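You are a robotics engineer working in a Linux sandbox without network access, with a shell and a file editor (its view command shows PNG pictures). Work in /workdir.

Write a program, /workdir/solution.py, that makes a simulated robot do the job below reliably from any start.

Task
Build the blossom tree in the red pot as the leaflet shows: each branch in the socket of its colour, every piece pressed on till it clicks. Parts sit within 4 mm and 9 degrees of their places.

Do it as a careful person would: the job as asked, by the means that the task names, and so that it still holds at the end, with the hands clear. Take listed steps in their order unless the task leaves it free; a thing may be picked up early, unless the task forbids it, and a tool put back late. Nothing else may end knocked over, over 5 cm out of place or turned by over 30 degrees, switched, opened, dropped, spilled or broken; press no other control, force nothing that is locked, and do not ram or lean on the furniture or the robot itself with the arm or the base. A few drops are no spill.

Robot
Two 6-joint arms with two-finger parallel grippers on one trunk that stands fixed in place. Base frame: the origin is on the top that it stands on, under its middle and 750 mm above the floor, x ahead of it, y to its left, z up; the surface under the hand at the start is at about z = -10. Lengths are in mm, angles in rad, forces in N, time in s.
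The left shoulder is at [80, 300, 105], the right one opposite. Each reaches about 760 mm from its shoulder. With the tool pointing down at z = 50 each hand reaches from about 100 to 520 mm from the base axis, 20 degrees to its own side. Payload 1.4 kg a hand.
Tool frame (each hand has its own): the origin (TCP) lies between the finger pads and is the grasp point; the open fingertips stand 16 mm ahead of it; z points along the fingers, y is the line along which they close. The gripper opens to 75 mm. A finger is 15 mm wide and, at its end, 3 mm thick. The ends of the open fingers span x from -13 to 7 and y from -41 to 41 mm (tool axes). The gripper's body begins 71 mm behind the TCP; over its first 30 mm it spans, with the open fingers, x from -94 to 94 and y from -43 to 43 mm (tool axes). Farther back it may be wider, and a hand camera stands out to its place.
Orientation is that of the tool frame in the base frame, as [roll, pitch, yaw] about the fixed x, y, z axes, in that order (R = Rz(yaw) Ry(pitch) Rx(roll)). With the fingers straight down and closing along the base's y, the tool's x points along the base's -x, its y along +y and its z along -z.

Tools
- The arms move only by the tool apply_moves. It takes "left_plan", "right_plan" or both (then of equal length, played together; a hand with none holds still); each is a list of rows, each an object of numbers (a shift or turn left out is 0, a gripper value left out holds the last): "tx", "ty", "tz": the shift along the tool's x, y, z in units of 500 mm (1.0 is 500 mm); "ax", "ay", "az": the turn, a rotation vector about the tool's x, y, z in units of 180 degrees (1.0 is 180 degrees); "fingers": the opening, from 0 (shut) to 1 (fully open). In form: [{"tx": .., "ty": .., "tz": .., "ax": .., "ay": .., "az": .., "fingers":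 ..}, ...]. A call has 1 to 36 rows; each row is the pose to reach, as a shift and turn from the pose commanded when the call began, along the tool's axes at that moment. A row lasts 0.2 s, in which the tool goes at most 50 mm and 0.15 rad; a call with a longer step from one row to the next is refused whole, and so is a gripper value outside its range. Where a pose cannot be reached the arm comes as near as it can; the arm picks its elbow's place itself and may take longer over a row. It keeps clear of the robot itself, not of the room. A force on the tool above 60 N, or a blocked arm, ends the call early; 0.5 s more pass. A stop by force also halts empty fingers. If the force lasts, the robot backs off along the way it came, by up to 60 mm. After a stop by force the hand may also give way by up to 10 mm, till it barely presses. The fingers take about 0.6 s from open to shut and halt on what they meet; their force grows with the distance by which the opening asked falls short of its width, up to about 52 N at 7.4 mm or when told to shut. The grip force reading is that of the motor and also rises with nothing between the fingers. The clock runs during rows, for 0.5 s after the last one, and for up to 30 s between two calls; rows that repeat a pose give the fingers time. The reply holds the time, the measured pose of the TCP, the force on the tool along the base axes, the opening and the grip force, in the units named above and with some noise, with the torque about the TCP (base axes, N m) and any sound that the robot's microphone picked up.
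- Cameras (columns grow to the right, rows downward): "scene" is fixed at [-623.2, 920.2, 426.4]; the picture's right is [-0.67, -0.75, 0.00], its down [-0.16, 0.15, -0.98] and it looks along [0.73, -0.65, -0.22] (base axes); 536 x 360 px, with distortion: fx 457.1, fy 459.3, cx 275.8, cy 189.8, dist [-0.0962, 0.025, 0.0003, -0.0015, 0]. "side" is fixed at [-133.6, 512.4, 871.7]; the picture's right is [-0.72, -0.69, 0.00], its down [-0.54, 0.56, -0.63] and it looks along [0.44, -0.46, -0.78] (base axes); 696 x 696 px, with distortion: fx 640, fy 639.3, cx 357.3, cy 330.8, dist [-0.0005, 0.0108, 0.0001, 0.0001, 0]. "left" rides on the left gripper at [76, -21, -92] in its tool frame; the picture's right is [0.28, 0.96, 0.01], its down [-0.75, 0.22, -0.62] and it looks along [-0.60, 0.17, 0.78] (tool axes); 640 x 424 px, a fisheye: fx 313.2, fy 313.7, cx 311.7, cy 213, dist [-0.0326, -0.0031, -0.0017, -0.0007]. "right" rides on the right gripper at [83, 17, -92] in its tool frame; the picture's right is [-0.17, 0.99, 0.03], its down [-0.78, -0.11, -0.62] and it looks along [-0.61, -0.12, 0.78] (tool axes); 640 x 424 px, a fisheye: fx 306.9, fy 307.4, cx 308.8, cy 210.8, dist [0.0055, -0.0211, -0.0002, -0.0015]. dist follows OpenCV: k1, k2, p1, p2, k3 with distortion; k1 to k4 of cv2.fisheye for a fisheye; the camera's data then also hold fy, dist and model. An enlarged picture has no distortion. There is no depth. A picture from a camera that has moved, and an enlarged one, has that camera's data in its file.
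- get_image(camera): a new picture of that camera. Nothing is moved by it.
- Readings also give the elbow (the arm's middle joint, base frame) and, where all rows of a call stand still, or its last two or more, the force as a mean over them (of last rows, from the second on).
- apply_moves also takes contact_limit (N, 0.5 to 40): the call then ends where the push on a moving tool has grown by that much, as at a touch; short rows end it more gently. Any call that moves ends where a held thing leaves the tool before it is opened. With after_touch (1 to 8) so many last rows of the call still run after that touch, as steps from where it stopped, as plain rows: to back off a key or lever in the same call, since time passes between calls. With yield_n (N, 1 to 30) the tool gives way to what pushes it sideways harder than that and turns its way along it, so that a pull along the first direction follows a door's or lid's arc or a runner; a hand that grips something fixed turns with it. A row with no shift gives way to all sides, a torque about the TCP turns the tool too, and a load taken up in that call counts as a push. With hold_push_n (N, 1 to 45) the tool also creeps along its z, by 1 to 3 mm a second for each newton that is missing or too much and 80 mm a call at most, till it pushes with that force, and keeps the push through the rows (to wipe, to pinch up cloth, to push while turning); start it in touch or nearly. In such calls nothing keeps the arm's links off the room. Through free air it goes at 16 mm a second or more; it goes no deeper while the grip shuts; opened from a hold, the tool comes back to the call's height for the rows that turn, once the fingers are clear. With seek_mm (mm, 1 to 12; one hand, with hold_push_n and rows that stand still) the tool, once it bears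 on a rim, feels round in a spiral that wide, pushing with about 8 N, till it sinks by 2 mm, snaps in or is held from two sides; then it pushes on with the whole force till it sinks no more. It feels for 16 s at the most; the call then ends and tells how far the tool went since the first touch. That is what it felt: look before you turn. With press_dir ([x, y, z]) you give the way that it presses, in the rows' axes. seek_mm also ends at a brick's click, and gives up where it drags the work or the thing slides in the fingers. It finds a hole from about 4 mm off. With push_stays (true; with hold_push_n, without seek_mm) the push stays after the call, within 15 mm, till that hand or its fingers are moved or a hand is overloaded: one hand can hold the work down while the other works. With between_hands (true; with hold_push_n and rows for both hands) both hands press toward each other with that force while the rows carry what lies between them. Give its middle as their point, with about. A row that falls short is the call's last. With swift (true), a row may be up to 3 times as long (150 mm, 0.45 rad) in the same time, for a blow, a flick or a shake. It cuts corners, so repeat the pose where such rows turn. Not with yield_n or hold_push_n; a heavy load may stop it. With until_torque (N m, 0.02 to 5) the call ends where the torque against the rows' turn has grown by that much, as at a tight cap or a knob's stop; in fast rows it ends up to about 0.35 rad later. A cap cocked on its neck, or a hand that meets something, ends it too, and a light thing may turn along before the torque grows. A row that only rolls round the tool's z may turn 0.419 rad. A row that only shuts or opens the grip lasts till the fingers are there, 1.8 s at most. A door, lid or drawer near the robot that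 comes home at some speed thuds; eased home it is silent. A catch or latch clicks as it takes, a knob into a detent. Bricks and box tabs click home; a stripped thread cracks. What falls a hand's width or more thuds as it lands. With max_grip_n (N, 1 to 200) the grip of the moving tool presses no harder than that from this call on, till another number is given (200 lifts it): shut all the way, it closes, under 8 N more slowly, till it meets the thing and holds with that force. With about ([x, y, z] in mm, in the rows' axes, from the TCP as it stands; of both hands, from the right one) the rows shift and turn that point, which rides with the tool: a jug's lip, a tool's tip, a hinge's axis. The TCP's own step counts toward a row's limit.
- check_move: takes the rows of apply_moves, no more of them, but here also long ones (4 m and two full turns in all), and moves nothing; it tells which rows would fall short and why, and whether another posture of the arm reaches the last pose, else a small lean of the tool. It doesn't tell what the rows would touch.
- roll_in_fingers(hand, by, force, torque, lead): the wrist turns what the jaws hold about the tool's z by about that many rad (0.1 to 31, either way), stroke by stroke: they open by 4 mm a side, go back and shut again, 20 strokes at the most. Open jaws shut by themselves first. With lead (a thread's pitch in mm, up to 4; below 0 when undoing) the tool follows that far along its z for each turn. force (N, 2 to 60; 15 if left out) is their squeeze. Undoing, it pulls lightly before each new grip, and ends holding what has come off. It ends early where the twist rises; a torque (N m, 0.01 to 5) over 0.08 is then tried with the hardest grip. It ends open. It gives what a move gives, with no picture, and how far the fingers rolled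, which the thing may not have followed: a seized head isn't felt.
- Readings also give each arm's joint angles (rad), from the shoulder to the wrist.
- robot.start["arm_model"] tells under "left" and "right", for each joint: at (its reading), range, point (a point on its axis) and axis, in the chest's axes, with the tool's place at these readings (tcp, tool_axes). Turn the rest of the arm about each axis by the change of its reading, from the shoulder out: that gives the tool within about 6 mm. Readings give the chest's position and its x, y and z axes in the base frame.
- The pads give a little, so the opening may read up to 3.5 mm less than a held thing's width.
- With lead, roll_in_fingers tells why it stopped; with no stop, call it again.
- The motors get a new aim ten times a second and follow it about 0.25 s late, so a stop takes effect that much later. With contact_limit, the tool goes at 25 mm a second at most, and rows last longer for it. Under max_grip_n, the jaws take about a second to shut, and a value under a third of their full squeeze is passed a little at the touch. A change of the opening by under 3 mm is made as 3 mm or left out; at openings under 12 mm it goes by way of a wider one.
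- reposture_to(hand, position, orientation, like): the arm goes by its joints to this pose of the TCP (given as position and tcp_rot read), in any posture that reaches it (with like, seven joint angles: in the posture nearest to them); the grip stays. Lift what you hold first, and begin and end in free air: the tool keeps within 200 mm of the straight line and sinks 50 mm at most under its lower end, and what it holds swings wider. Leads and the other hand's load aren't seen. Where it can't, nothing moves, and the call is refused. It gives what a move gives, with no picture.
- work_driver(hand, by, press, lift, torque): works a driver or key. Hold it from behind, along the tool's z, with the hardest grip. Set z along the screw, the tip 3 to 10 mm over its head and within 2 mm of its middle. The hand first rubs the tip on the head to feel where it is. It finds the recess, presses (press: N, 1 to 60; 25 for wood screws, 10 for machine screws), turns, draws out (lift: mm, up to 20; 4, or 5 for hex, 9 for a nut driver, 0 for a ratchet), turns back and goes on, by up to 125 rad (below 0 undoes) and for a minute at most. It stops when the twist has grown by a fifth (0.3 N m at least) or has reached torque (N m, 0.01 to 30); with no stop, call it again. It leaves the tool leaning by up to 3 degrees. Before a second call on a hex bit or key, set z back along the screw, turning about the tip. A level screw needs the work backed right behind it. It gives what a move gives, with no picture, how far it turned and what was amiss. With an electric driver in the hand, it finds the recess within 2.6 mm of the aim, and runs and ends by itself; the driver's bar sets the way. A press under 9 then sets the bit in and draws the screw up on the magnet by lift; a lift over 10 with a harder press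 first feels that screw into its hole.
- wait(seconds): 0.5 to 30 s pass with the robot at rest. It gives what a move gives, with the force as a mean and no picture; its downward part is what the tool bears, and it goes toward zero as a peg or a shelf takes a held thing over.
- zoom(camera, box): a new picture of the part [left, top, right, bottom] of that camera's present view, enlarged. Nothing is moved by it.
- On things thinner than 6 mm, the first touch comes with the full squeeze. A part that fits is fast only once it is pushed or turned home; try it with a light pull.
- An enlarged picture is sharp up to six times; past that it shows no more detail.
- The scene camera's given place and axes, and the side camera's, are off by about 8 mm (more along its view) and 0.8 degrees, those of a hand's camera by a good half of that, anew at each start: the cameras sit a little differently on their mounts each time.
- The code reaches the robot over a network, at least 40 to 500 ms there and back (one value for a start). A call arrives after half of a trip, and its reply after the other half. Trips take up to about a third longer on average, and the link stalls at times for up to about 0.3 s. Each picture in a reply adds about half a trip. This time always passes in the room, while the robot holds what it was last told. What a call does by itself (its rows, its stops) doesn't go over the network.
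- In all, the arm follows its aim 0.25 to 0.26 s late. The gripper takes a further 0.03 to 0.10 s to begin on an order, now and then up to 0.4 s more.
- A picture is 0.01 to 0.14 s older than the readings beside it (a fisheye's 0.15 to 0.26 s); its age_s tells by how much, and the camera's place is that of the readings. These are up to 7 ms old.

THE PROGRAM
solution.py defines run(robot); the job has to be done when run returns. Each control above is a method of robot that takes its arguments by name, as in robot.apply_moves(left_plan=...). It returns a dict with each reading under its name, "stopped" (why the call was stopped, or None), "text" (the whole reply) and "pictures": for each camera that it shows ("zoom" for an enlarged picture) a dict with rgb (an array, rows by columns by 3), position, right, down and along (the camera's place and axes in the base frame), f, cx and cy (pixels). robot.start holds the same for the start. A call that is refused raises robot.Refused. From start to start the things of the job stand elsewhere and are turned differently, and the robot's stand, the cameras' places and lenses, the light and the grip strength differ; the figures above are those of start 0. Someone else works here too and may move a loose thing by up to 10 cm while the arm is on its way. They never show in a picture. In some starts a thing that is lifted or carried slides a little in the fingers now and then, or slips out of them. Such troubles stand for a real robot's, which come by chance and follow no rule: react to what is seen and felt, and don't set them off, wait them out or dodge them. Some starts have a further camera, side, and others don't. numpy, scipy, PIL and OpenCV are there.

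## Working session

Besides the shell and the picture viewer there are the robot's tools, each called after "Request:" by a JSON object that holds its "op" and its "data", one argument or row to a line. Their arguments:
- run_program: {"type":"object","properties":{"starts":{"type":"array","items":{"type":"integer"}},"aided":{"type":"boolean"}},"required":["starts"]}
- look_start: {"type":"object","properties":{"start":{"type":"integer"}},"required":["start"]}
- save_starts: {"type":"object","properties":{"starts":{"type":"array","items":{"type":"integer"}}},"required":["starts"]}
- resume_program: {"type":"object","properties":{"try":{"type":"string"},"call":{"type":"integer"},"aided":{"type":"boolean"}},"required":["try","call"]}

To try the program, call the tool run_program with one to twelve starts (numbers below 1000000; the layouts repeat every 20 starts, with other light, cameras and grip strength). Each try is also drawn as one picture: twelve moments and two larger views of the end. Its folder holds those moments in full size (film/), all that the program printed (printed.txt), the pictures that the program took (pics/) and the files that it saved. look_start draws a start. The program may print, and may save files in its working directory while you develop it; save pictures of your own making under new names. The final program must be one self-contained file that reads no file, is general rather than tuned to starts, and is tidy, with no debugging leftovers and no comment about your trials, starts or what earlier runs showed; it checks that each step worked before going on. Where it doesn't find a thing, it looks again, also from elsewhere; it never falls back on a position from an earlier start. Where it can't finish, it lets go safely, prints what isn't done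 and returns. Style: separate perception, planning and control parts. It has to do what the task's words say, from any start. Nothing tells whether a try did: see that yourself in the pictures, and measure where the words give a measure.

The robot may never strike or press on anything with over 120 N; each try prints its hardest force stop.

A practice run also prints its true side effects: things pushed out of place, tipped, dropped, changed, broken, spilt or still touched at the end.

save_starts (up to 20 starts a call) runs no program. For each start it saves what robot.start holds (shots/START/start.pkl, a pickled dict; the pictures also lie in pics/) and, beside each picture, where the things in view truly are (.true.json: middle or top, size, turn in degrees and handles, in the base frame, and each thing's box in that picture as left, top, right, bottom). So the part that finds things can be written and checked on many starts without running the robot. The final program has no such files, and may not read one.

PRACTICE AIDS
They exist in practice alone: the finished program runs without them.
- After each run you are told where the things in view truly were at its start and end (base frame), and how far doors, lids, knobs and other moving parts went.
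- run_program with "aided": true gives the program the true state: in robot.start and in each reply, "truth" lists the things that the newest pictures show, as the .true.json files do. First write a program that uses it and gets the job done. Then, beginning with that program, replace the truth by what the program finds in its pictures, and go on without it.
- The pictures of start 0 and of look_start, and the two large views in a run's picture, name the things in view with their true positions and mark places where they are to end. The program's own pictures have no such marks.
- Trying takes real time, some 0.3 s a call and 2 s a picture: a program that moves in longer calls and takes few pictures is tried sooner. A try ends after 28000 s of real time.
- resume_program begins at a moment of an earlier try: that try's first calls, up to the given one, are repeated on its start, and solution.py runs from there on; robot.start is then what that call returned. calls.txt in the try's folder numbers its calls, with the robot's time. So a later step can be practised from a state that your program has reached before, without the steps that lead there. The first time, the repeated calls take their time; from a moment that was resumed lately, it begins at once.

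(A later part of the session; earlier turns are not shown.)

```bash
cd /workdir; cat src/60_job.py
```

```text
# ======================================================================================
# The job
# ======================================================================================

ROBOT_FIXTURES = [box((-200, -65, -50), (65, 65, 700)), box((15, -410, -50), (105, 410, 25))]
UNSEEN_GROUND = [box((130, -700, -50), (700, 900, 75)), box((310, -30, 0), (700, 270, 160)),
                 box((420, -400, 0), (800, 900, 270))]
# Where a hand goes to overlook the table: its bearing from the shoulder and its heading, degrees.
LOOKOUTS = {"left": ((-45, -45), (-15, -15), (25, 25), (5, 105)),
            "right": ((55, 55), (25, 25), (-10, -10), (-40, 65), (50, -55))}
PARKED = {"left": (25, 25), "right": (-10, -10)}
KIT_AREA, FLOWER_AREA = ((110, 500), (-120, 620)), ((100, 540), (-540, 120))
POT_YAWS = np.arange(-60, 61, 6) * DEG


def furniture(trunk, branches):
    """Boxes around the stand, the racks, the leaflet, the wall and the neighbouring work place."""
    leaning = pose(about(Y, 14 * DEG), (62, 0, -TRUNK_IN_STAND))
    leaflet = box((0, -580, -40), (300, 120, 300))
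    around_stand = [box((-27, -38, -40), (27, 38, 0)), (leaning @ leaflet[0], leaflet[1]),
                    box((260, -900, -40), (600, 1200, 900)), box((-300, 375, -40), (300, 1200, 25)),
                    box((100, 430, -40), (300, 1200, 270))]
    parts = [(trunk, part) for part in around_stand]
    parts += [(branch, box((-19, -50, -40), (28, 50, 5))) for branch in branches]
    return [(upright(thing.pose()[:3, 3], yaw_of(thing.pose())) @ middle, half)
            for thing, (middle, half) in parts]


class Crew:
    """Both hands with what they know: moves that avoid the room, and looking at things."""

    def __init__(self, robot):
        self.belief, self.rng = Belief(), np.random.default_rng(0)
        self.belief.fixtures = ROBOT_FIXTURES + UNSEEN_GROUND
        self.hands = [Hand(robot, self.belief, side) for side in SHOULDERS]
        self.left, self.right = self.hands

    def space(self, hand, **options):
        return Space(self.belief, hand.arm, **options)

    def go(self, hand, goals, gap=14.0, opening=None, tries=3):
        """Moves to the first of some postures that a free path leads to."""
        space = self.space(hand, opening=opening)
        for goal, _ in zip(goals, range(tries)):
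            for wanted, rounds in ((max(gap, 30), 40), (max(gap, 20), 60), (gap, 250)):
                path = plan_path(space, hand.arm.joints(), goal, wanted, self.rng, rounds)
                if path:
                    hand.follow(path, opening)
                    return True
        return False

    def face(self, hand, target, distance, gap=14.0, opening=None, **options):
        """Brings a hand's camera to where it sees a target."""
        space = self.space(hand, opening=opening)
        return self.go(hand, viewpoints(space, target, distance, gap, self.rng, **options), gap,
                       opening)

    def lookout(self, hand, bearing, heading):
        """A high posture near the shoulder from which a hand overlooks the table."""
        tool = pose(tool_turn(0, 0.16) @ about(Z, (bearing - heading) * DEG), (235, 0, 80))
        return hand.arm.offset + joints_for(upright((0, 0, 0), bearing * DEG) @ tool)

    def other(self, hand):
        return self.left if hand is self.right else self.right

    def park(self, hand):
        """Takes a hand out of the other one's way; that one may have to make room first."""
        for mover in (hand, self.other(hand), hand):
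            goal = self.lookout(mover, *PARKED[mover.side])
            if (norm(goal - mover.arm.joints()) < 0.1 or self.go(mover, [goal])) and mover is hand:
                return
        raise Trouble(f"the {hand.side} hand has no free way back")

    def reach(self, hand, tool, gap=12.0, opening=None):
        if not self.go(hand, [hand.arm.joints_for(tool)], gap, opening):
            raise Trouble(f"the {hand.side} hand has no free way")

    def back_off(self, hand):
        """Draws a hand straight back if it is close to something."""
        space, tool = self.space(hand), hand.arm.pose()
        if space.clearance(hand.arm.joints())[0] < 12:
            hand.line(pose(at=way_out(space, tool)[1]) @ tool, 8.0)


class Survey:
    """Finds the parts and calibrates the arms on them."""

    def __init__(self, crew):
        self.crew, self.belief, self.seen_from = crew, crew.belief, {}

    def learn_camera(self, hand):
        """Draws the hand back, then finds the camera's colour cast and its place on the hand."""
        arm = hand.arm
        for lookout in ((0, 0),) + LOOKOUTS[hand.side]:
            hand.follow([arm.joints(), self.crew.lookout(hand, *lookout)], opening=30)
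            arm.gains = np.ones(3)
            arm.gains = grey_gains(hand.wide_picture().rgb)
            pictures = []
            for opening in (30, FULL_OPENING):
                hand.play([hand.aim], opening)
                pictures.append(hand.picture(carry(arm.pose(), 5 * Z), opening + 45))
            if fit_mount(self.belief, pictures):
                return
        raise Trouble(f"the {hand.side} camera does not show the fingers")

    def overlook(self, hand, lookouts):
        pictures = []
        for bearing, heading in lookouts:
            self.crew.go(hand, [self.crew.lookout(hand, bearing, heading)])
            pictures.append(hand.wide_picture())
        return pictures

    def fresh_view(self, hand, target, size, distance, gap, stride=1.0):
        """A picture of a target from a posture unlike those that the hand has looked from."""
        earlier = self.seen_from.setdefault(hand.side, [hand.arm.joints()])
        self.crew.face(hand, target, distance, gap, spare=0.75 * distance[0],
                       cost=lambda joints, _: (abs(cdist(joints, earlier).min(1) - stride)
                                               + 0.2 * norm(joints - earlier[-1], axis=1)))
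        earlier.append(hand.arm.joints())
        return hand.picture(target, size)

    def find(self, hand, thing, colour, height, yaws, pictures, doubt=3.0, **search):
        """Finds a thing that stands upright; looks again from other places till it is found."""
        belief = self.belief
        for aside in (0, -15, 15, -30):
            if aside:
                pictures = self.overlook(hand, np.add(LOOKOUTS[hand.side], aside))
            before, results = belief.snapshot(), []
            for _, frame in sweep(belief, pictures, thing.shape, height, KIT_AREA, yaws, **search):
                for picture in pictures:
                    thing.stand(frame, height, doubt)
                    share = observe(belief, picture, [thing]).get(thing, 0)
                    if share and colour_share(belief, picture, thing, colour) > 0.5:
                        results.append((share * picture.share_shown(thing), belief.snapshot()))
                    belief.restore(before)
            share, state = max(results, key=first, default=(0, None))
            if share > 0.55:
                belief.restore(state)
                hand.sync()
                return thing
        raise Trouble(f"the {thing.name} was not found")

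    def calibrate(self, hand, things, gap):
        """Learns an arm's errors from several views of some things."""
        belief, pictures = self.belief, []
        unknown = belief.cov.copy()
        for stride in (0.0, 0.5, 0.9, 1.3, 1.3, 1.3):
            target = np.mean([thing.centre() for thing in things], 0)
            pictures.append(self.fresh_view(hand, target, 270, (190, 280), gap, stride))
            observe(belief, pictures[-1], things)
        # The first updates were linearised far from the truth, so the pictures are taken in anew.
        belief.cov = unknown
        for picture in pictures:
            observe(belief, picture, things)
        self.crew.go(hand, [self.crew.lookout(hand, *LOOKOUTS[hand.side][0])], gap)

    def find_wood(self):
        """Finds the pot, the trunk and the branches, and from them the furniture around."""
        crew, belief, left = self.crew, self.belief, self.crew.left
        for hand in crew.hands:
            self.learn_camera(hand)
        pot = self.find(left, belief.add("pot", pot_shape()), "dark", POT_HEIGHT, POT_YAWS,
                        self.overlook(left, LOOKOUTS["left"][:1]), 20.0,
                        sizes=np.linspace(0.85, 1.15, 7), cell=3.0)
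        self.calibrate(left, [pot], 30.0)
        pictures = self.overlook(left, LOOKOUTS["left"])
        trunk = self.find(left, belief.add("trunk", trunk_shape()), "bark", TRUNK_IN_STAND,
                          np.arange(0, 360, 6) * DEG, pictures)
        branches = {colour: self.find(left, belief.add(f"{colour} branch", branch_shape(colour)),
                                      colour, BRANCH_IN_RACK, np.arange(0, 360, 3) * DEG, pictures)
                    for colour in SOCKETS}
        for branch in branches.values():
            branch.loosen(0, DEG)
        for thing in [*branches.values(), trunk]:
            belief.fixtures = ROBOT_FIXTURES + furniture(trunk, branches.values())
            picture = self.fresh_view(left, thing.centre(), 1.3 * thing.shape.size, (150, 240), 30.0)
            observe(belief, picture, belief.things)
        belief.fixtures = ROBOT_FIXTURES + furniture(trunk, branches.values())
        crew.go(left, [crew.lookout(left, 0, 0)])
        belief.fixtures.append(box((100, -600, -50), (600, 0, 40)))
        self.calibrate(crew.right, [pot, trunk], 35.0)
        belief.fixtures.pop()
        return pot, trunk, branches

    def find_tree(self, pot, hand):
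        """Looks whether the pot, with all that is on it, is still in its place; else searches it."""
        belief = self.belief
        tree = [thing for thing in belief.things if thing.root() is pot]
        self.crew.park(self.crew.other(hand))
        pot.loosen([8, 8, 0], [0, 0, 6 * DEG])
        for stride in (0.0, 0.5):
            picture = self.fresh_view(hand, pot.point(40 * Z), 270, (190, 300), 25.0, stride)
            shares = observe(belief, picture, tree)
            if sum(shares.values()) > 0.55 * len(tree):
                return
        self.find(hand, pot, "bark" if tree[1:] else "dark", POT_HEIGHT, POT_YAWS,
                  self.overlook(hand, LOOKOUTS[hand.side][:2]), cell=3.0)

    def find_flowers(self, flowers):
        """Looks for loose flowers afresh; those that are not found stay out of the belief."""
        belief, hand, missing = self.belief, self.crew.right, list(flowers)
        self.crew.park(self.crew.left)
        for aside in (0, 12, -12):
            pictures = self.overlook(hand, np.add(LOOKOUTS[hand.side], aside))
            belief.things = [thing for thing in belief.things if thing not in missing]
            height = belief.scale * (BOARD_HEIGHT + FLOWER_HEAD)
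            spots = [spot for picture in pictures
                     for spot in spot_flowers(belief, picture, FLOWER_AREA, height)]
            for score, kind, place in sorted(spots, key=lambda spot: -spot[0]):
                flower = next((flower for flower in missing if flower.name == kind), None)
                if flower and score > 0.34 and self.crew.space(hand).gaps(balls_at([place], 10)) > 0:
                    flower.stand(upright(place), BOARD_HEIGHT)
                    belief.things.append(flower)
                    missing.remove(flower)
            if not missing:
                break
```

```bash
cd /workdir; cat src/70_fitting.py
```

```text
class Part:
    """A place on the tree, the thing that goes there, and how that is handled."""

    def __init__(self, name, thing, holder, seat):
        self.name, self.thing, self.holder, self.nominal_seat = name, thing, holder, seat
        self.belief, self.placed, self.clicked, self.bad_grips = holder.belief, False, False, []

    def seat(self):
        if self.holder is None:
            return self.nominal_seat
        return self.holder.pose() @ pose(self.nominal_seat[:3, :3],
                                         self.belief.scale * self.nominal_seat[:3, 3])

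    def elsewhere(self, place):
        """The task of setting the thing down at a place in the room instead."""
        other = copy(self)
        other.holder, other.nominal_seat, other.held_forces = None, place, (1,)
        return other

    def best_turn(self, ratings):
        """Of the ratings of grips that differ only by a turn about the seat, the best."""
        return ratings.reshape(len(self.turns), -1).max(0)

    def guesses(self, wide):
        """Poses to look for the thing in; it may have swivelled between the fingers."""
        if not (wide and isinstance(self.thing.holder, Arm)):
            return self.thing.local[None]
        swivels = pose(about(Y, np.arange(-60, 61, 10) * DEG), PINCH) @ pose(at=-PINCH)
        return swivels @ self.thing.local

    def take_as_seated(self):
        self.thing.holder, self.thing.local = self.holder, self.seat()
        if self.holder is not None:
            self.thing.local = inverse(self.holder.pose()) @ self.seat()

    def reshape(self):
        """Gives the thing the shape that it has in its present holder."""

    def offset(self):
        return inverse(self.seat()) @ self.thing.pose()

    def height(self):
        return self.offset()[2, 3]

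    def sits(self):
        return norm(self.offset()[:3, 3]) < 3.5 and lean_of(self.offset()) < 8 * DEG

    def tool_at(self, height):
        """Where the hand that holds the thing has to be for it to hover over its seat."""
        return self.seat() @ pose(at=height * Z) @ inverse(self.thing.local)


class TrunkPart(Part):
    depth, nose, turns = TRUNK_PEG, -TRUNK_PEG * Z, (0,)
    opening, width, pinch, squeeze = 31, 15.3, 0, 200
    held_forces, top, forces = (12, 19, 26, 33, 40, 48), TRUNK_FORK, (20, 28, 35, 42, 49, 56)

    def grips(self):
        return fingertips_at(self.belief.scale * np.array([-2, -3, 88]), (-90, 90), range(0, 41, 8))


class BranchPart(Part):
    depth, nose, turns = BRANCH_PEG, -BRANCH_PEG * Z, (0,)
    opening, width, pinch, squeeze = 17, 9.0, 0, 200
    held_forces, top, forces = (), BRANCH_CUBE_TOP * Z, (12, 20, 28, 35, 42, 49, 56)

    HANDLES = {"tip": (0.57, 0.6, 0.63, 0.66, 0.7), "left": (0.35, 0.45, 0.55),
               "right": (0.35, 0.45, 0.55)}  # how far along each limb it may be gripped

    def __init__(self, colour, branch, trunk):
        super().__init__(f"{colour} branch", branch, trunk, SOCKETS[colour])
        self.colour = colour

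    def grips(self):
        """Across the limb or a twig, where the shut fingers miss the rest of the branch."""
        scale, grips = self.belief.scale, []
        balls, shut = scale * self.thing.shape.balls, hand_balls(scale * self.width, -200 * Z)
        for name, shares in self.HANDLES.items():
            curve = limb_curve(branch_knots(self.colour, name))
            for share in shares:
                point, along = scale * curve(share)[:3], unit(curve(share, 1)[:3])
                heading = np.arctan2(along[1], along[0]) / DEG
                spins = pose(about(along, np.arange(-36, 37, 9) * DEG), point)
                tools = fingertips_at((0, 0, 0), (heading, heading + 180), range(-15, 41, 5))
                tools = (spins[:, None] @ tools @ pose(at=7 * Z)).reshape(-1, 4, 4)
                grips += [t for t in tools if ball_gaps(balls, moved_balls(t, shut)).min() > -0.8]
        return np.array(grips)


class FlowerPart(Part):
    """The fingers pinch a flower only a little, as its hole narrows when it is squashed."""

    depth, nose, turns = PIN_HEIGHT, np.zeros(3), range(0, 360, 15)
    opening, width, pinch, squeeze = 42, 26.0, 24.8, 14
    held_forces, top, forces = (4, 7, 9.5, 12, 14.5, 17, 20), 23 * Z, (7, 10, 13, 16, 19, 23)

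    def __init__(self, flower, flowers, holder, twig, pin):
        super().__init__(f"{flower.name} on the {holder.name} ({twig})", flower, holder, pose(at=pin))
        self.choices = [other for other in flowers if other.name == flower.name]

    def guesses(self, wide):
        """A flower may also have toppled, and its turn about the stem may be unknown."""
        thing, poses, head = self.thing, super().guesses(wide), self.belief.scale * 15 * Z
        if wide and not isinstance(thing.holder, Arm):
            leans = [about(Z, way * DEG) @ about(Y, lean * DEG) for lean in FLOWER_RESTS
                     for way in range(0, 360, 24 if lean % 180 else 360)]
            poses = pose(np.array(leans), carry(thing.local, head)) @ pose(at=-head)
        spins = np.arange(0, 72, 18 if wide else 72 if thing.turn_known else 12) * DEG
        return (poses[:, None] @ upright((0, 0, 0), spins)).reshape(-1, 4, 4)

    def reshape(self):
        thing, ratio = self.thing, 1.0
        if isinstance(thing.holder, Arm):
            ratio = min(1.0, thing.holder.opening / self.belief.scale / FLOWER_WIDTH)
        thing.shape = flower_shape(thing.name, thing.local[1, :3], ratio)

    def grips(self):
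        head = self.belief.scale * 16 * Z
        return fingertips_at(head, self.turns, (-30, -20, -9, 3, 15, 25, 35)) @ pose(at=7 * Z)


class Chooser:
    """Plans with which hand, and how, a part is gripped, placed and pressed."""

    def __init__(self, crew):
        self.crew, self.belief = crew, crew.belief

    def space(self, hand, opening):
        """The room that a hand has once the other one is out of its way."""
        return self.crew.space(hand, opening=opening, ignore=self.belief.arms, wary=True)

    def rate_picking(self, hand, part, grips=None):
        grips = part.grips() if grips is None else grips
        return rate_tools(self.space(hand, part.opening), part.thing.pose() @ grips, part.depth + 6)

    def rate_placing(self, hand, part, grips=None):
        grips = part.grips() if grips is None else grips
        with self.belief.imagining():
            part.take_as_seated()
            space, tools = self.space(hand, part.opening), part.seat() @ grips
            weights = rate_pressing(space, tools, part.seat()[:3, 3], max(part.held_forces, default=0))
            return rate_tools(space, tools, part.depth + 6, weights)

    def best_grip(self, hand, part):
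        """The rating of the best grip for both picking and placing, and that grip."""
        grips = part.grips()
        placing = np.tile(part.best_turn(self.rate_placing(hand, part, grips)), len(part.turns))
        ways = norm(hand.arm.joints_for(part.thing.pose() @ grips) - hand.arm.joints(), axis=1)
        ratings = self.rate_picking(hand, part, grips) * placing
        for bad in part.bad_grips:
            ratings *= np.tanh(0.1 + norm(turn_vector(inverse(bad) @ grips), axis=1) / 0.4)
        best = np.argmax(ratings * (1 - 0.1 * np.tanh(np.nan_to_num(ways))))
        return ratings[best], grips[best]

    def turn_seat(self, hand, part):
        """Turns a round part's seat to suit the hand that holds its thing; gives the rating."""
        turned = upright((0, 0, 0), np.array(part.turns) * DEG)
        grips = turned @ inverse(part.thing.local)
        bends = norm(hand.arm.joints_for(part.seat() @ grips)[:, 4:], axis=1)
        ratings = self.rate_placing(hand, part, grips) * (1 - 0.1 * np.nan_to_num(bends))
        part.nominal_seat = part.nominal_seat @ turned[ratings.argmax()]
        return ratings.max()

    def presses(self, point, force):
        """For each hand its tool poses for pressing on a point; the best come first."""
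        options = []
        for hand in self.crew.hands:
            tools, ratings = rate_presses(self.space(hand, 0), point, force)
            order = np.argsort(-ratings)[:min(12, np.count_nonzero(ratings))]
            near = norm(hand.arm.pose()[:3, 3] - point) < 90
            options.append(((1 + near) * ratings.max(), hand, tools[order]))
        return [option[1:] for option in sorted(options, key=lambda option: -option[0])]

    def ease(self, parts):
        """How much room there is for the hardest step with some parts; from 1 up it is ample."""
        hands, least = self.crew.hands, np.inf
        with self.belief.imagining():
            for part in parts:
                if isinstance(part, FlowerPart):
                    rating = 3 * max(self.rate_placing(hand, part).max() for hand in hands)
                    part.take_as_seated()
                else:
                    rating = 18 * max(self.best_grip(hand, part)[0] for hand in hands)
                    part.take_as_seated()
                    load = part.thing.point(part.top), part.forces[-1]
                    rating = min(rating, 10 * max(rate_presses(self.space(hand, 0), *load)[1].max()
                                                  for hand in hands))
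                least = min(least, rating)
        return least


class Fitter:
    """Picks up parts, puts them on their seats and presses them home."""

    def __init__(self, crew, chooser):
        self.crew, self.belief, self.chooser = crew, crew.belief, chooser

    def see(self, hand, part, shift, spin):
        """Looks at a part's thing, which may have moved a little; tells whether it is there."""
        belief, thing = self.belief, part.thing
        part.reshape()
        thing.loosen(shift, spin, thing.holder.pose() if isinstance(thing.holder, Arm) else None)
        picture, before = hand.picture(thing.centre(), 1.25 * thing.shape.size + 20), belief.snapshot()
        share = locate(belief, picture, thing, part.guesses(wide=False), 8.0)
        if share < 0.75:
            narrow = belief.snapshot()
            belief.restore(before)
            thing.loosen(5.0, 10 * DEG, pose(at=thing.centre()))
            wide = locate(belief, picture, thing, part.guesses(wide=True), 14.0)
            if wide > max(share + 0.05, 0.62):
                share = wide
            else:
                belief.restore(narrow)
        thing.turn_known = share > 0.5
        return thing.turn_known

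    def approach(self, hand, part):
        """Brings the open fingers near a thing, looking at it on the way; gives the grip."""
        crew, thing, hoped = self.crew, part.thing, 0.0
        crew.park(crew.other(hand))
        for share in (1.0, 0.45, 0.45, 0.45):
            rating, grip = self.chooser.best_grip(hand, part)
            if rating <= 0.3 * hoped:
                raise Trouble(f"there is too little room to grip the {thing.name}")
            hoped, tool = rating, thing.pose() @ grip
            _, way = way_out(crew.space(hand, opening=part.opening), tool, 2.0)
            if share == 1 or rows_needed(hand.arm.pose(), pose(at=way) @ tool) > 0.7:
                crew.reach(hand, pose(at=way) @ tool, opening=part.opening)
            if share < 1:
                hand.line(pose(at=share * way) @ tool)
            if not self.see(hand, part, [0.5, 0.5, 0.2], 0.5 * DEG):
                break
            change = inverse(tool) @ thing.pose() @ grip
            if share < 1 and norm(change[:3, 3]) < 4 and norm(turn_vector(change)) < 4 * DEG:
                return grip
        raise Trouble(f"the {thing.name} is not where it was")

    def pick(self, hand, part):
        thing, arm = part.thing, hand.arm
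        grip = self.approach(hand, part)
        thing.taken_from, thing.turn_known = thing.pose(), False
        hand.line(thing.pose() @ grip)
        hand.settle(thing.pose() @ grip, FINGERTIP, 1.2)
        hand.grip(self.belief.scale * part.pinch, part.squeeze)
        if not hand.holds() or abs(arm.opening - self.belief.scale * part.width) > 6:
            raise Trouble(f"the fingers missed the {thing.name}")
        thing.turn_known = True
        thing.hand_to(arm)
        hand.line(raised(arm.pose(), part.depth + 8))
        self.see(hand, part, 1.0, 3 * DEG)
        if not hand.holds():
            raise Trouble(f"the {thing.name} is not in the hand")

    def watch(self, hands, part):
        """Measures a thing against its seat, allowing for either to have been shifted."""
        belief, thing = self.belief, part.thing
        pot = part.holder and part.holder.root()
        tree = [t for t in belief.things if t.root() is pot and t is not thing]
        part.reshape()
        view = (part.seat()[:3, 3] + thing.centre()) / 2, thing.shape.size + 50
        pictures = [hand.picture(*view) for hand in (hands if tree else hands[:1])]
        before, results = belief.snapshot(), []
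        for shift, slide in ((0.3, 0.0), (6.0, 0.0), (6.0, 4.0)):
            belief.restore(before)
            thing.loosen(slide, 2 * slide * DEG, hands[0].arm.pose())
            if tree:
                pot.loosen([shift, shift, 0], [0, 0, 0.7 * shift * DEG])
            shares = [observe(belief, picture, [thing] + tree) for picture in pictures]
            own, *others = (max(seen.get(t, 0) for seen in shares) for t in [thing] + tree)
            worst = min(own, np.mean(sorted(others)[-2:] or [1]))
            total = sum(sum(seen.values()) for seen in shares)
            results.append((total - 0.1 * len(results), worst, belief.snapshot()))
            if worst > 0.7:
                break
        _, worst, state = max(results, key=first)
        belief.restore(state)
        if worst < FITS and tree:
            raise Trouble(f"the {thing.name} or its seat is not where it should be")

    def bring(self, hand, part):
        """Carries a thing to above its seat and brings the other hand's camera to watch it."""
        crew, helper = self.crew, self.crew.other(hand)
        if self.chooser.turn_seat(hand, part) <= 0:
            raise BadGrip(f"the {part.thing.name} cannot be placed as it is held")
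        crew.park(helper)
        crew.reach(hand, part.tool_at(part.depth + 9), 10.0)
        if part.holder:
            target = part.seat()[:3, 3] + part.depth * Z
            own = unit(target - hand.arm.camera()[:3, 3])

            def cost(joints, directions):
                return abs(directions @ own) + 0.15 * norm(joints - helper.arm.joints(), axis=1)

            for farthest, spare, aside in ((260, 25, 0.4), (300, 30, 1.0), (360, 70, 1.0)):
                if crew.face(helper, target, (140, farthest), cost=cost, spare=spare, aside=aside):
                    break

    def insert(self, hand, part):
        """Feels a hovering thing onto its seat, and presses it on if its grip allows that."""
        thing, depth = part.thing, self.belief.scale * part.depth
        hands, hand.heard = [hand, self.crew.other(hand)], ""
        thing.loosen([2.5, 0.4, 2.5], np.array([2, 4, 2]) * DEG, hand.arm.pose())
        self.watch(hands, part)
        for radius in (1.5, 2.0, 2.5):
            hand.line(part.tool_at(depth + 4))
            thing.loosen(0.3, 0.7 * DEG, hand.arm.pose())
            self.watch(hands, part)
            hand.settle(part.tool_at(depth + 3), carry(thing.local, self.belief.scale * part.nose), 1.0)
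            hand.feel_down(part.tool_at(depth + 1.5), part.tool_at(depth - 6), radius)
            if part.height() < depth - 3.2:
                hand.line(part.tool_at(0.5), 3.0, free=False)
                if part.height() < 4:
                    part.clicked = hand.press(part.seat()[:3, 3], part.held_forces)
                    return
        raise BadGrip(f"the {part.name} does not go on")

    def release(self, hand, part):
        part.thing.hand_to(part.holder)
        part.take_as_seated()
        part.reshape()
        part.placed = True
        hand.grip(part.opening)
        self.crew.back_off(hand)
        self.check_seated([hand, self.crew.other(hand)], part)

    def check_seated(self, hands, part):
        part.thing.loosen(1.0, 2 * DEG)
        part.thing.root().loosen([1.5, 1.5, 0], [0, 0, DEG])
        self.watch(hands, part)
        if part.holder and not part.sits():
            raise Trouble(f"the {part.name} does not sit right")

    def is_seated(self, part):
        """Looks closely, from several sides if need be, whether a thing is on its seat."""
        crew, thing = self.crew, part.thing
        for hand in crew.hands:
            crew.park(crew.other(hand))
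            if crew.face(hand, thing.centre(), (140, 260), aside=0.8) and self.see(hand, part, 2, 5 * DEG):
                self.watch([hand], part)
                return part.sits()
        return False

    def choose_press(self, point, force):
        """Clears the way for the hand that is to press on a point; gives it and its tool pose."""
        for hand, tools in self.chooser.presses(point, force):
            for tool, joints in zip(tools, hand.arm.joints_for(tools)):
                self.crew.park(self.crew.other(hand))
                if hand.can_aim_at(joints + strain(hand.arm, joints, point, -force * Z)):
                    return hand, tool
        raise Trouble("there is no room to press")

    def push_home(self, part):
        """Presses a thing on with the shut fingers of the hand that is best placed for it."""
        crew, thing, planned = self.crew, part.thing, part.thing.point(part.top)
        hand, planned_tool = self.choose_press(planned, part.forces[-1])

        def tool(height):
            return pose(at=thing.point(part.top) - planned + height * Z) @ planned_tool

        _, way = way_out(crew.space(hand, opening=0), tool(8))
        crew.reach(hand, pose(at=way) @ tool(8), 10.0, opening=0)
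        hand.heard = ""
        hand.line(tool(8))
        self.watch([hand], part)
        hand.settle(tool(3), FINGERTIP)
        hand.line(tool(-0.5), 2.0, free=False)
        part.clicked = hand.press(thing.point(part.top), part.forces)
        hand.line(tool(8), free=False)
        crew.back_off(hand)
        self.check_seated([hand], part)
        if not part.clicked:
            raise Trouble(f"the {part.name} did not click")
```

```bash
cd /workdir; cat src/80_run.py; cd dev; cat build.py e6.py mock.py ed.py sm.sh lg.sh
```

```text
# The leaflet's order, and what goes on each twig.
BRANCH_ORDER = ("blue", "red", "green", "white")
FLOWER_ORDER = ("red", "blue", "white", "green")
TWIG_FLOWERS = {"right": "sprig", "left": "blossom", "tip": "blossom"}
FLOWER_CORNERS = {"left": SHOULDERS["left"], "right": SHOULDERS["right"] + [70, -70, 0]}
ATTEMPTS = 4


class Builder:
    """Works through the leaflet, and sorts things out when a step goes wrong."""

    def __init__(self, robot):
        self.crew = Crew(robot)
        self.belief, self.survey, self.chooser = self.crew.belief, Survey(self.crew), Chooser(self.crew)
        self.fitter = Fitter(self.crew, self.chooser)
        self.pot, self.flowers, self.todo, self.board = None, [], [], []

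    def take_stock(self):
        self.pot, trunk, branches = self.survey.find_wood()
        pins = [(kind, branches[colour], twig, branch_pin(colour, twig))
                for colour in FLOWER_ORDER for twig, kind in TWIG_FLOWERS.items()]
        pins += [("blossom", trunk, twig, CROWN_PINS[twig]) for twig in ("right", "left")]
        self.flowers = [Thing(self.belief, kind, flower_shape(kind)) for kind, *_ in pins]
        self.todo = [TrunkPart("trunk", trunk, self.pot, np.eye(4))]
        self.todo += [BranchPart(colour, branches[colour], trunk) for colour in BRANCH_ORDER]
        self.todo += [FlowerPart(flower, self.flowers, *pin[1:])
                      for flower, pin in zip(self.flowers, pins)]
        self.survey.find_flowers(self.flowers)
        self.board = [flower.centre() for flower in self.loose_flowers()]

    def loose_flowers(self, part=None):
        return [flower for flower in (part.choices if part else self.flowers)
                if flower.holder is None and flower in self.belief.things]

    def holding(self, part):
        return next((hand for hand in self.crew.hands if part.thing.holder is hand.arm), None)

    def turn_tree(self, hand):
        """Turns the pot a little by the trunk, if the work would else be too cramped."""
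        pot, options = self.pot, []
        space = self.crew.space(hand, ignore=[pot])
        for angle in np.array([0, -12, -22, 12, 22]) * DEG:
            spins = pot.pose() @ upright((0, 0, 0), np.linspace(0, angle, 13)) @ inverse(pot.pose())
            if space.clearance(hand.arm.joints_for(spins @ hand.arm.pose())).min() > 3:
                with self.belief.imagining():
                    pot.local = spins[-1] @ pot.local
                    self.todo[0].take_as_seated()
                    options.append((self.chooser.ease(self.todo[1:]) - abs(angle), angle, spins))
                if options[-1][0] + abs(angle) >= 1:
                    break
        _, angle, spins = max(options, key=first, default=(0, 0, None))
        if angle:
            pot.hand_to(hand.arm)
            try:
                hand.creep(spins @ hand.arm.pose(), free=False)
                hand.line(hand.arm.pose(), free=False)
            finally:
                pot.stand(upright(pot.pose()[:3, 3], yaw_of(pot.pose())), POT_HEIGHT, 1.5, 2 * DEG)

    def best_flower(self, hand, part):
        """The rating of a hand's grip on a loose flower that suits a part, and that flower.

        The left hand reaches few of them, so the right one begins with those at its own foot.
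        """
        trial, best = copy(part), (0.0, None)
        corner = FLOWER_CORNERS[hand.side]
        for trial.thing in sorted(self.loose_flowers(part), key=lambda f: norm(f.centre() - corner)):
            rating = self.chooser.best_grip(hand, trial)[0]
            best = max(best, (rating, trial.thing), key=first)
            if rating > 0.35:
                break
        return best

    def free_place(self, part):
        """A bare place on the table where a flower can be set down and taken again for a part."""
        chooser, hands, carrier, trial = self.chooser, self.crew.hands, self.holding(part), copy(part)

        def by_tilt(rate, task):
            return np.array([task.best_turn(rate(hand, task)) for hand in hands])

        placing, picking, best = by_tilt(chooser.rate_placing, part) + 1e-3, 1e-3, (0.0, None)
        for trial.thing in self.loose_flowers(part):
            picking = np.maximum(picking, by_tilt(chooser.rate_picking, trial))
        places = np.array([[x, y, self.belief.table] for x in range(120, 460, 40)
                           for y in range(-200, 300, 40)])
        room = np.minimum(chooser.space(hands[0], 0).gaps(balls_at(places + 40 * Z, 0)),
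                          cdist(places, self.board + [part.seat()[:3, 3]]).min(1) - 60)
        for place in sorted(places[room > 35], key=lambda place: norm(place - 250 * X)):
            stop = part.elsewhere(upright(place))
            there = by_tilt(chooser.rate_placing, stop)
            arriving, leaving = (np.max(there * need) / np.max(need) for need in (picking, placing))
            rating = min(leaving, chooser.turn_seat(carrier, stop) if carrier else arriving)
            best = max(best, (rating, upright(place)), key=first)
            if rating > 0.45:
                break
        if best[1] is None:
            raise Trouble(f"there is no place to set the {part.thing.name} down")
        return best[1]

    def move_neighbour(self, part):
        """Takes away the flower that hems in those for a part the most."""
        loose = self.loose_flowers()
        pairs = [(norm(other.centre() - flower.centre()), other) for flower in loose for other in loose
                 if flower in part.choices and other not in part.choices]
        distance, neighbour = min(pairs, key=first, default=(np.inf, None))
        if distance < 60:
            stop = part.elsewhere(self.free_place(part))
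            stop.choices = [neighbour]
            self.mount(stop)

    def choose_flower(self, part):
        """Settles which flower a part gets; gives the hand for it.

        A flower that this hand cannot take well is first stood on a free place of the table.
        """
        part.thing = next(flower for flower in part.choices if flower.holder is None)
        hands, enough = self.crew.hands, 0.0
        if part.holder:
            left, right = (self.chooser.rate_placing(hand, part).max() for hand in hands)
            hands, enough = [hands[int(right > min(left, 0.45))]], 0.2 * max(left, right)

        def best(hands):
            return max(((*self.best_flower(hand, part), hand) for hand in hands), key=first)

        rating, flower, hand = best(hands)
        if rating <= enough and self.loose_flowers(part):
            if part.holder:
                self.mount(part.elsewhere(self.free_place(part)))
            elif len(part.choices) > 1:
                self.move_neighbour(part)
            _, flower, hand = best(self.crew.hands)
        if flower is None:
            part.thing.turn_known = False
            raise Trouble(f"no {part.thing.name} can be gripped")
        part.thing = flower
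        return hand

    def fetch(self, part):
        """Gets a part's thing into a hand that can place it."""
        if isinstance(part, FlowerPart):
            hand = self.choose_flower(part)
        else:
            left, right = (self.chooser.best_grip(hand, part)[0] for hand in self.crew.hands)
            hand = self.crew.hands[int(right > 2 * left)]
        self.fitter.pick(hand, part)
        return hand

    def advance(self, part):
        """Does what is left to do for a part."""
        if not part.placed:
            hand = self.holding(part) or self.fetch(part)
            if not part.clicked:
                self.fitter.bring(hand, part)
                self.fitter.insert(hand, part)
                if part.clicked and part.holder is self.pot:
                    self.turn_tree(hand)
            self.fitter.release(hand, part)
        if part.holder and not part.clicked:
            self.fitter.push_home(part)

    def free_hands(self, part):
        """Gets both hands into free air; gives the one that still holds a part's thing."""
        carrier = self.holding(part)
        if carrier and carrier.holds():
            carrier.line(raised(carrier.arm.pose(), part.depth + 5))
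        elif carrier:
            part.thing.hand_to(None)
            part.reshape()
            self.belief.things.remove(part.thing)
            carrier, part.thing.turn_known = None, False
        for hand in self.crew.hands:
            if hand is not carrier and 3 < hand.arm.opening < part.opening - 3:
                hand.grip(part.opening)
            self.crew.back_off(hand)
        return carrier

    def recover(self, part, trouble):
        """Finds out afresh how things stand after a step went wrong."""
        if part.clicked and not part.placed:
            return
        crew, thing, carrier = self.crew, part.thing, self.free_hands(part)
        if carrier and (isinstance(trouble, BadGrip) or not self.fitter.see(carrier, part, 2, 5 * DEG)):
            part.bad_grips.append(inverse(thing.local))
            place = self.free_place(part) if thing in self.flowers else thing.taken_from
            self.advance(part.elsewhere(place))
        if part.holder and (carrier or part.placed):
            self.survey.find_tree(self.pot, crew.other(carrier))
        if part.holder and part.placed and not part.clicked and not self.fitter.is_seated(part):
            part.placed = False
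            thing.hand_to(None)
        if thing.holder is None and not thing.turn_known:
            if thing in self.flowers:
                self.survey.find_flowers([f for f in self.flowers if not (f.holder or f.turn_known)])
            elif thing not in self.belief.things:
                raise SystemExit(print("WOOD LOST"))

    def mount(self, part):
        trouble = None
        for _ in range(ATTEMPTS):
            try:
                if trouble:
                    self.recover(part, trouble)
                return self.advance(part)
            except Trouble as error:
                print(f"{part.name}: {error}")
                trouble = error
        raise Trouble(f"the {part.name} could not be fitted")

    def build(self):
        while self.todo:
            self.mount(self.todo[0])
            self.todo.pop(0)

    def leave(self):
        for hand in self.crew.hands:
            self.crew.back_off(hand)
            self.crew.park(hand)


def run(robot):
    builder = Builder(robot)
    try:
        builder.take_stock()
        builder.build()
    except Trouble as trouble:
        print(f"Stopped: {trouble}.")
        print("Not done:", ", ".join(part.name for part in builder.todo) or "the whole tree")
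    builder.leave()
import sys,glob
src='\n\n'.join(open(f).read() for f in sorted(glob.glob('/workdir/src/*.py')))
open('/workdir/dev/core.py','w').write(src)
if len(sys.argv)>1:
    if sys.argv[1]=='final': open('/workdir/solution.py','w').write(src)
    else: open('/workdir/solution.py','w').write("import sys; sys.path.insert(0,'/workdir/dev')\n"+open(sys.argv[1]).read())
from dbg import *
def run(robot):
    hook();trace();core.print=lambda *a:log('PRINT',*a)
    try: core.run(Spy(robot))
    except BaseException: log('CRASH',__import__('traceback').format_exc())
    log('end');Log.flush()
from dbg import *
from tru import truth
import sys,io,contextlib,traceback
def job(n):
    st=world(n);crew=st['crew'];B=crew.belief;rng=np.random.default_rng(n);ev=[];t0=time.time();rows=[0]
    B.things=[t for t in B.things if t.name not in PETALS]
    def send(s,aims,opening,options):
        s.aim=aims[-1];op=s.arm.opening;rows[0]+=len(aims)+4
        if opening is not None: op=opening if opening or 'max_grip_n' not in options else b.todo[0].width
        s.arm.read(s.aim-s.bias-s.drag*s.friction,op)
    Hand.holds=lambda s:True;Hand.send=send;Hand.picture=lambda *a:None;Hand.can_aim_at=lambda *a:True;Hand.press=lambda s,p,f,**k:bool(f)
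    core.observe=lambda B,p,o:{x:.9 for x in o}
    def loc(B,p,t,g,*a,**k): t.move_to(g[rng.integers(min(6,len(g)))]);return .9
    core.locate=loc
    class C(Crew):
        def __new__(c,r): return crew
    core.Crew=C;b=Builder(None);core.Crew=Crew
    b.survey.find_wood=lambda:(st['pot'],st['trunk'],st['br'])
    T=truth(n-20);P=[np.array(t['centre']) for t in T if t['name'].split()[-1] in PETALS]
    from scipy.spatial import Delaunay
    lo,hi=np.min(P,0)-12,np.max(P,0)+12
    for k in range(100000):
        if len(P)==14: break
        p=rng.uniform(lo,hi)
        if norm((P-p)[:,:2],axis=1).min()>46 and norm(p[:2]-[60,-300])>115: P.append(p)
    def ff(fl):
        for f,i in zip(fl,rng.permutation(14)): f.stand(upright(P[i]),BOARD_HEIGHT);B.things.append(f)
        if os.environ.get('TOP'):
            f=fl[rng.integers(14)];f.local=raised(f.local@pose(about(Z,rng.uniform(0,7))@about(Y,56*DEG)),3.7);f.turn_known=True
    b.survey.find_flowers=ff
    fc=crew.face
    def face(*a,**k):
        r=fc(*a,**k)
        if not r:
            ev.append('!')
            if 0:
                h,t,d=a;sp=crew.space(h);V=lambda d,**k:len(list(__import__('itertools').islice(viewpoints(sp,t,d,14,rng,**k),50)))
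                ev.append(f'({V(d)},{V(d,spare=130)},{V((280,380))},{V((280,380),spare=130)})')
        return r
    crew.face=face
    pp=core.plan_path;from collections import Counter;cnt=Counter()
    def plan_path(sp,a,b,gap,*r):
        p=pp(sp,a,b,gap,*r)
        if p: cnt[gap,len(p)>2]+=1
        return p
    core.plan_path=plan_path
    pk=b.fitter.pick
    def pick(h,p): ev.append('*'*int(lean_of(p.thing.pose())>.5));ev.append(h.side[0] if p.holder else f'>{p.seat()[:2,3]}');pk(h,p)
    b.fitter.pick=pick
    def mount(p):
        try: b.advance(p)
        except Trouble as t: ev.append(f'[{p.name}: {t} @{traceback.extract_tb(t.__traceback__)[-2].name}]');raise
    b.mount=mount
    y0=yaw_of(st['pot'].pose())
    try: b.take_stock();b.build();b.leave()
    except Trouble as t: ev.append('FAIL');pickle.dump((B,b.todo[0]),open(f'/tmp/mock{n}.pkl','wb'))
    return f'{n} turn{(yaw_of(st["pot"].pose())-y0)/DEG:.0f} '+''.join(ev)+f' {time.time()-t0:.0f}s robot {rows[0]*.2:.0f}s'
if __name__=='__main__':
    from multiprocessing import Pool
    for s in Pool(2,maxtasksperchild=1).imap(job,[int(a) for a in sys.argv[1:]] or range(20,40)): print(s,flush=True)
def sub(f,a,b):
    import glob
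    f=glob.glob(f'/workdir/src/{f}*')[0] if f[0].isdigit() else f
    s=open(f).read();assert s.count(a)==1,(f,a,s.count(a));open(f,'w').write(s.replace(a,b,1))
def swap(f,start,end,new):
    import glob
    f=glob.glob(f'/workdir/src/{f}*')[0] if f[0].isdigit() else f
    s=open(f).read();assert s.count(start)==1,(start,s.count(start));i=s.index(start);j=s.index(end,i+len(start)) if end else len(s);open(f,'w').write(s[:i]+new+s[j:])
#!/bin/bash
# summary of a run's logs
for d in /workdir/runs/$1_start*; do echo "== $(basename $d) $(grep -c PART $d/log.txt) parts $(tail -1 $d/log.txt | cut -c1-30)"; grep "PRINT\|CRASH\|ANEW\|Error" $d/log.txt | grep -v "Not done\|Stopped" | sed 's/PRINT//; s/ branch//g; s/^\[\([0-9]*\) [^]]*\]/\1/' | cut -c1-${2:-140} | head -${3:-6}; done
#!/bin/bash
sed 's/ tcp[^]]*]//; s/ s=.*//; s/  */ /g; s/\[ /[/g; s/ branch//g; s/^\[\([0-9]*\) [^]]*\]/\1/; s/:0\./:/g' /workdir/runs/$1/log.txt | cut -c1-${2:-130}
```

```bash
cd /workdir/dev; cat dbg.py; ls; ls ../runs | tail -15
```

```text
from core import *
import core,pickle,time,os
np.set_printoptions(precision=2,suppress=True,linewidth=170)
def draw(belief,pic,owners=None,size=533,text='',crop=False):
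    owners=owners or belief.things+belief.arms
    os_=outlines(belief,pic,owners);tc=inverse(pic.arm.camera())
    for o in os_: o.place(pic,tc)
    x0=np.zeros(2);sd=pic.size.max()
    if crop and os_:
        u=np.vstack([o.pixels for o in os_]);lo,hi=u.min(0)-15,u.max(0)+15;sd=(hi-lo).max();x0=(lo+hi)/2-sd/2
    k=size/sd;im=cv2.warpAffine(pic.rgb[...,::-1],np.array([[k,0,-k*x0[0]],[0,k,-k*x0[1]]]),(size,size),flags=cv2.INTER_LINEAR)
    im=(255*(np.clip(im,0,255)/255)**.75).astype(np.uint8)
    for o in os_:
        r,s=find_edges(pic,o,max(2.5,.5*o.per_mm))
        for u,a,b in zip(o.pixels,r,s):
            cv2.circle(im,tuple(int(v) for v in np.round((u-x0)*k*16)),13,(255,255,0) if b>.08 and abs(a)<max(1.2,.3*o.per_mm) else (255,0,255),-1,cv2.LINE_AA,4)
    im=np.ascontiguousarray(im[::-1,::-1])
    cv2.putText(im,text,(4,14),0,.45,(0,0,0),3);cv2.putText(im,text,(4,14),0,.45,(255,255,255),1)
    return im
def sheet(ims,name='a',cols=3):
    ims=list(ims);ims+=[ims[0]*0]*(-len(ims)%cols)
    cv2.imwrite(f'/workdir/view/{name}.png',np.vstack([np.hstack(ims[i:i+cols]) for i in range(0,len(ims),cols)]))
def p6(T): return np.r_[T[:3,3],Rotation.from_matrix(T[:3,:3]).as_euler('xyz',degrees=True)]
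def nm(o): return getattr(o,'name',None) or o.side
def sh(s): return ' '.join(f'{nm(o)}:{v:.2f}' for o,v in s.items())
def armstr(a): return f'{a.side} off{a.offset/DEG} sag{a.sag/DEG} base{p6(a.base)}'
class Log:
    f=None;n=0;calls=0;t0=time.time();depth=0;time=0
def log(*a):
    if Log.f is None: Log.f=open('log.txt','w')
    print(f'[{Log.calls} {Log.time:.0f}s {time.time()-Log.t0:.0f}]',*a,file=Log.f,flush=True)
class Spy:
    def __init__(s,r): s.r=r;s.start=r.start;s.Refused=r.Refused
    def __getattr__(s,k):
        if k.startswith('__') or k=='r': raise AttributeError(k)
        def f(**kw):
            Log.calls+=1;r=getattr(s.r,k)(**kw);Log.time=r.get('time',Log.time)
            x={k:v for k,v in r.items() if not k.startswith(('left_','right_','chest','truth','text','time','pictures','left joints','right joints')) and v}
            if x and k=='apply_moves': log('REPLY',x)
            if r.get('truth'): Log.truth=r['truth']
            return r
        return f
    def __getstate__(s): return {}
def hook(job=None):
    """log every picture once, with the belief as it stands when the next robot call is made"""
    ob,lo,pi,se=core.observe,core.locate,Hand.picture,Hand.send;pend=[]
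    def flush():
        for p in pend:
            B=p.arm.belief
            if hasattr(p,'txt'): cv2.imwrite(f'ov_{p.n:04d}.jpg',draw(B,p,size=640,text=f'{p.n} {p.arm.side} {p.txt}'))
        pend.clear()
    def observe(B,p,o):
        s=ob(B,p,o)
        if not Log.depth: p.txt=sh(s);log('see',p.n,p.arm.side,p.txt,'| miss' if not s else '','s=%.4f'%B.scale)
        return s
    def locate(B,p,t,*a,**k):
        Log.depth+=1;s=lo(B,p,t,*a,**k);Log.depth-=1;p.txt=f'loc {t.name}:{s:.2f}';log('locate',p.n,p.arm.side,p.txt);return s
    def picture(s,*a,**k):
        flush();p=pi(s,*a,**k);p.n=Log.calls;pend.append(p);p.txt=''
        if getattr(Log,'keep',1):
            rgb=p.rgb;p.rgb=None;pickle.dump(p,open(f'pic_{p.n:04d}.pkl','wb'));p.rgb=rgb
        return p
    def send(s,*a,**k): flush();return se(s,*a,**k)
    core.observe=observe;core.locate=locate;Hand.picture=picture;Hand.send=send;Log.flush=flush;log('start')
def loadpic(run,n):
    import glob
    d=glob.glob(f'/workdir/runs/{run}')[0];p=pickle.load(open(f'{d}/pic_{n:04d}.pkl','rb'))
    p.rgb=cv2.GaussianBlur((cv2.imread(sorted(glob.glob(f'{d}/pics/*_zoom.png'),key=lambda f:int(f.split('/')[-1].split('_')[0]))[sorted(glob.glob(f'{d}/pic_*.pkl')).index(f'{d}/pic_{n:04d}.pkl')-len(glob.glob(f'{d}/pic_*.pkl'))])[...,::-1]*p.arm.gains).astype(np.float32),(0,0),.8);return p
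def save(name,**st):
    Log.flush();pickle.dump(st,open(f'ck_{name}.pkl','wb'));log('CHECKPOINT',name,Log.calls)
def load(run,name,robot):
    st=pickle.load(open(f'/workdir/runs/{run}/ck_{name}.pkl','rb'));sp=Spy(robot)
    for h in st['crew'].hands: h.robot=sp;h.reply=robot.start;h.__dict__.setdefault('swing',h.arm.reading[0]);h.__dict__.setdefault('drag',np.zeros(6));h.__dict__.setdefault('bias',np.zeros(6));h.__dict__.setdefault('friction',JOINT_FRICTION)
    return st
def rep(h): return f"{h.side} F{h.value('contact_force')} op{h.value('opening')} g{h.value('gripper_force')} tcp{p6(h.arm.pose())}"
def picns(r): return sorted(int(f[-8:-4]) for f in __import__('glob').glob(f'/workdir/runs/{r}/pic_*.pkl'))
class NoRobot: start={};Refused=Exception
def trace():
    import functools
    def wrap(cls,name,post=None):
        f=getattr(cls,name)
        @functools.wraps(f)
        def g(s,*a,**k):
            for x in a:
                if isinstance(x,Part): Log.part=x
            try: r=f(s,*a,**k)
            except Trouble as t: log('TROUBLE in',name,t);raise
            if post: log(name,post(s,a,k,r))
            return r
        setattr(cls,name,g)
    def off():
        p=getattr(Log,'part',None)
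        if p is None or p.thing is None: return ''
        o=p6(p.offset());return f'off{o.round(1)}' if norm(o[:3])<40 else ''
    def st(h): return f"{h.side[0]} F{h.value('contact_force').round().astype(int)} op{h.value('opening')} g{h.value('gripper_force'):.0f} {off()}"
    wrap(Hand,'line',lambda s,a,k,r:f'e{(s.arm.pose()-a[0])[:3,3].round(1)} {st(s)}')
    wrap(Hand,'feel_down',lambda s,a,k,r:st(s))
    wrap(Hand,'grip',lambda s,a,k,r:st(s))
    pl=Hand.play
    def play(s,aims,*a,**k):
        pl(s,aims,*a,**k)
        if __import__('sys')._getframe(1).f_code.co_name=='press': log(' push',s.value('contact_force').round(),s.value('opening'),off())
    Hand.play=play
    wrap(Chooser,'turn_seat',lambda s,a,k,r:f'{a[0].side} {r:.2f}')
    wrap(Chooser,'ease',lambda s,a,k,r:f'{r:.2f}')
    wrap(Fitter,'choose_press',lambda s,a,k,r:f'{r[0].side}')
    wrap(Builder,'turn_tree',lambda s,a,k,r:p6(s.pot.pose()))
    wrap(Builder,'best_flower',lambda s,a,k,r:f'{a[0].side} {r[0]:.2f} {r[1] and r[1].centre().round()}')
    wrap(Survey,'find_flowers',lambda s,a,k,r:f'{sum(f in s.belief.things for f in a[0])}/{len(a[0])}')
    wrap(Fitter,'watch',lambda s,a,k,r:off())
    pp=core.plan_path
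    def plan_path(sp,a,b,gap,*r):
        t=time.time();p=pp(sp,a,b,gap,*r)
        if not p or gap<30: log('path',sp.arm.side,gap,p and len(p),'%.1fs'%(time.time()-t),*((sp.clearance([a,b]),a,b) if not p and gap<20 else ()))
        return p
    core.plan_path=plan_path
    ta=Hand.take_aim_anew
    def anew(s): log('ANEW aim',s.aim,'at',s.arm.reading);ta(s)
    Hand.take_aim_anew=anew
    fc=Crew.face
    def face(s,*a,**k):
        r=fc(s,*a,**k)
        if not r: log('NOFACE')
        return r
    Crew.face=face
    for n in ('pick','bring','insert','release','push_home'): wrap(Fitter,n,lambda s,a,k,r:f'DONE {off()} clicked={Log.part.clicked} local{p6(Log.part.thing.local).round(1)}')
    for n in ('advance','recover'): wrap(Builder,n)
    mo=Builder.mount
    def mount(s,part):
        if part.holder is None: log('RELAY',part.seat()[:3,3]);return mo(s,part)
        save(str(19-len(s.todo)),b=s,crew=s.crew);log('PART',19-len(s.todo),part.name);return mo(s,part)
    Builder.mount=mount
def world(n):
    old=n in (21,22,23,24,28,29,34,38)
    st=load(f'{"019" if old else "025"}_start{n}','wood',NoRobot);B=st['crew'].belief
    if old: B.fixtures.pop();st['fl']=[]
    st['trunk'].shape=trunk_shape()
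    for c in st['br']: st['br'][c].shape=branch_shape(c)
    return st
def seat_it(p): s=p.seat();p.thing.holder=p.holder;p.thing.local=inverse(p.holder.pose())@s
__pycache__
ba0.pkl
br0.pkl
br1.pkl
br2.pkl
build.py
core.py
dbg.py
e1.py
e2.py
e3.py
e4.py
e5.py
e6.py
ed.py
edge0.py
explore.py
f1.py
f2.py
f3.py
f4.py
f5.py
f6.py
f7.py
fake.py
fitn.py
g1.py
g2.py
g3.py
g4.py
g5.py
g6.py
g7.py
h1.py
h2.py
kin0.py
leaf.py
lg.sh
lib0.py
m.py
mock.py
mont.py
p1.py
q.py
sm.sh
t1.py
t2.py
t3.py
t4.py
t5.py
t6.py
t7.py
t8.py
t9.py
tr.py
tru.py
u1.py
u2.py
u3.py
034_start0
035_start0
036_start0
037_start0
037_start1
037_start2
037_start3
038_start2
038_start3
038_start4
038_start5
038_start6
038_start7
038_start8
038_start9
```

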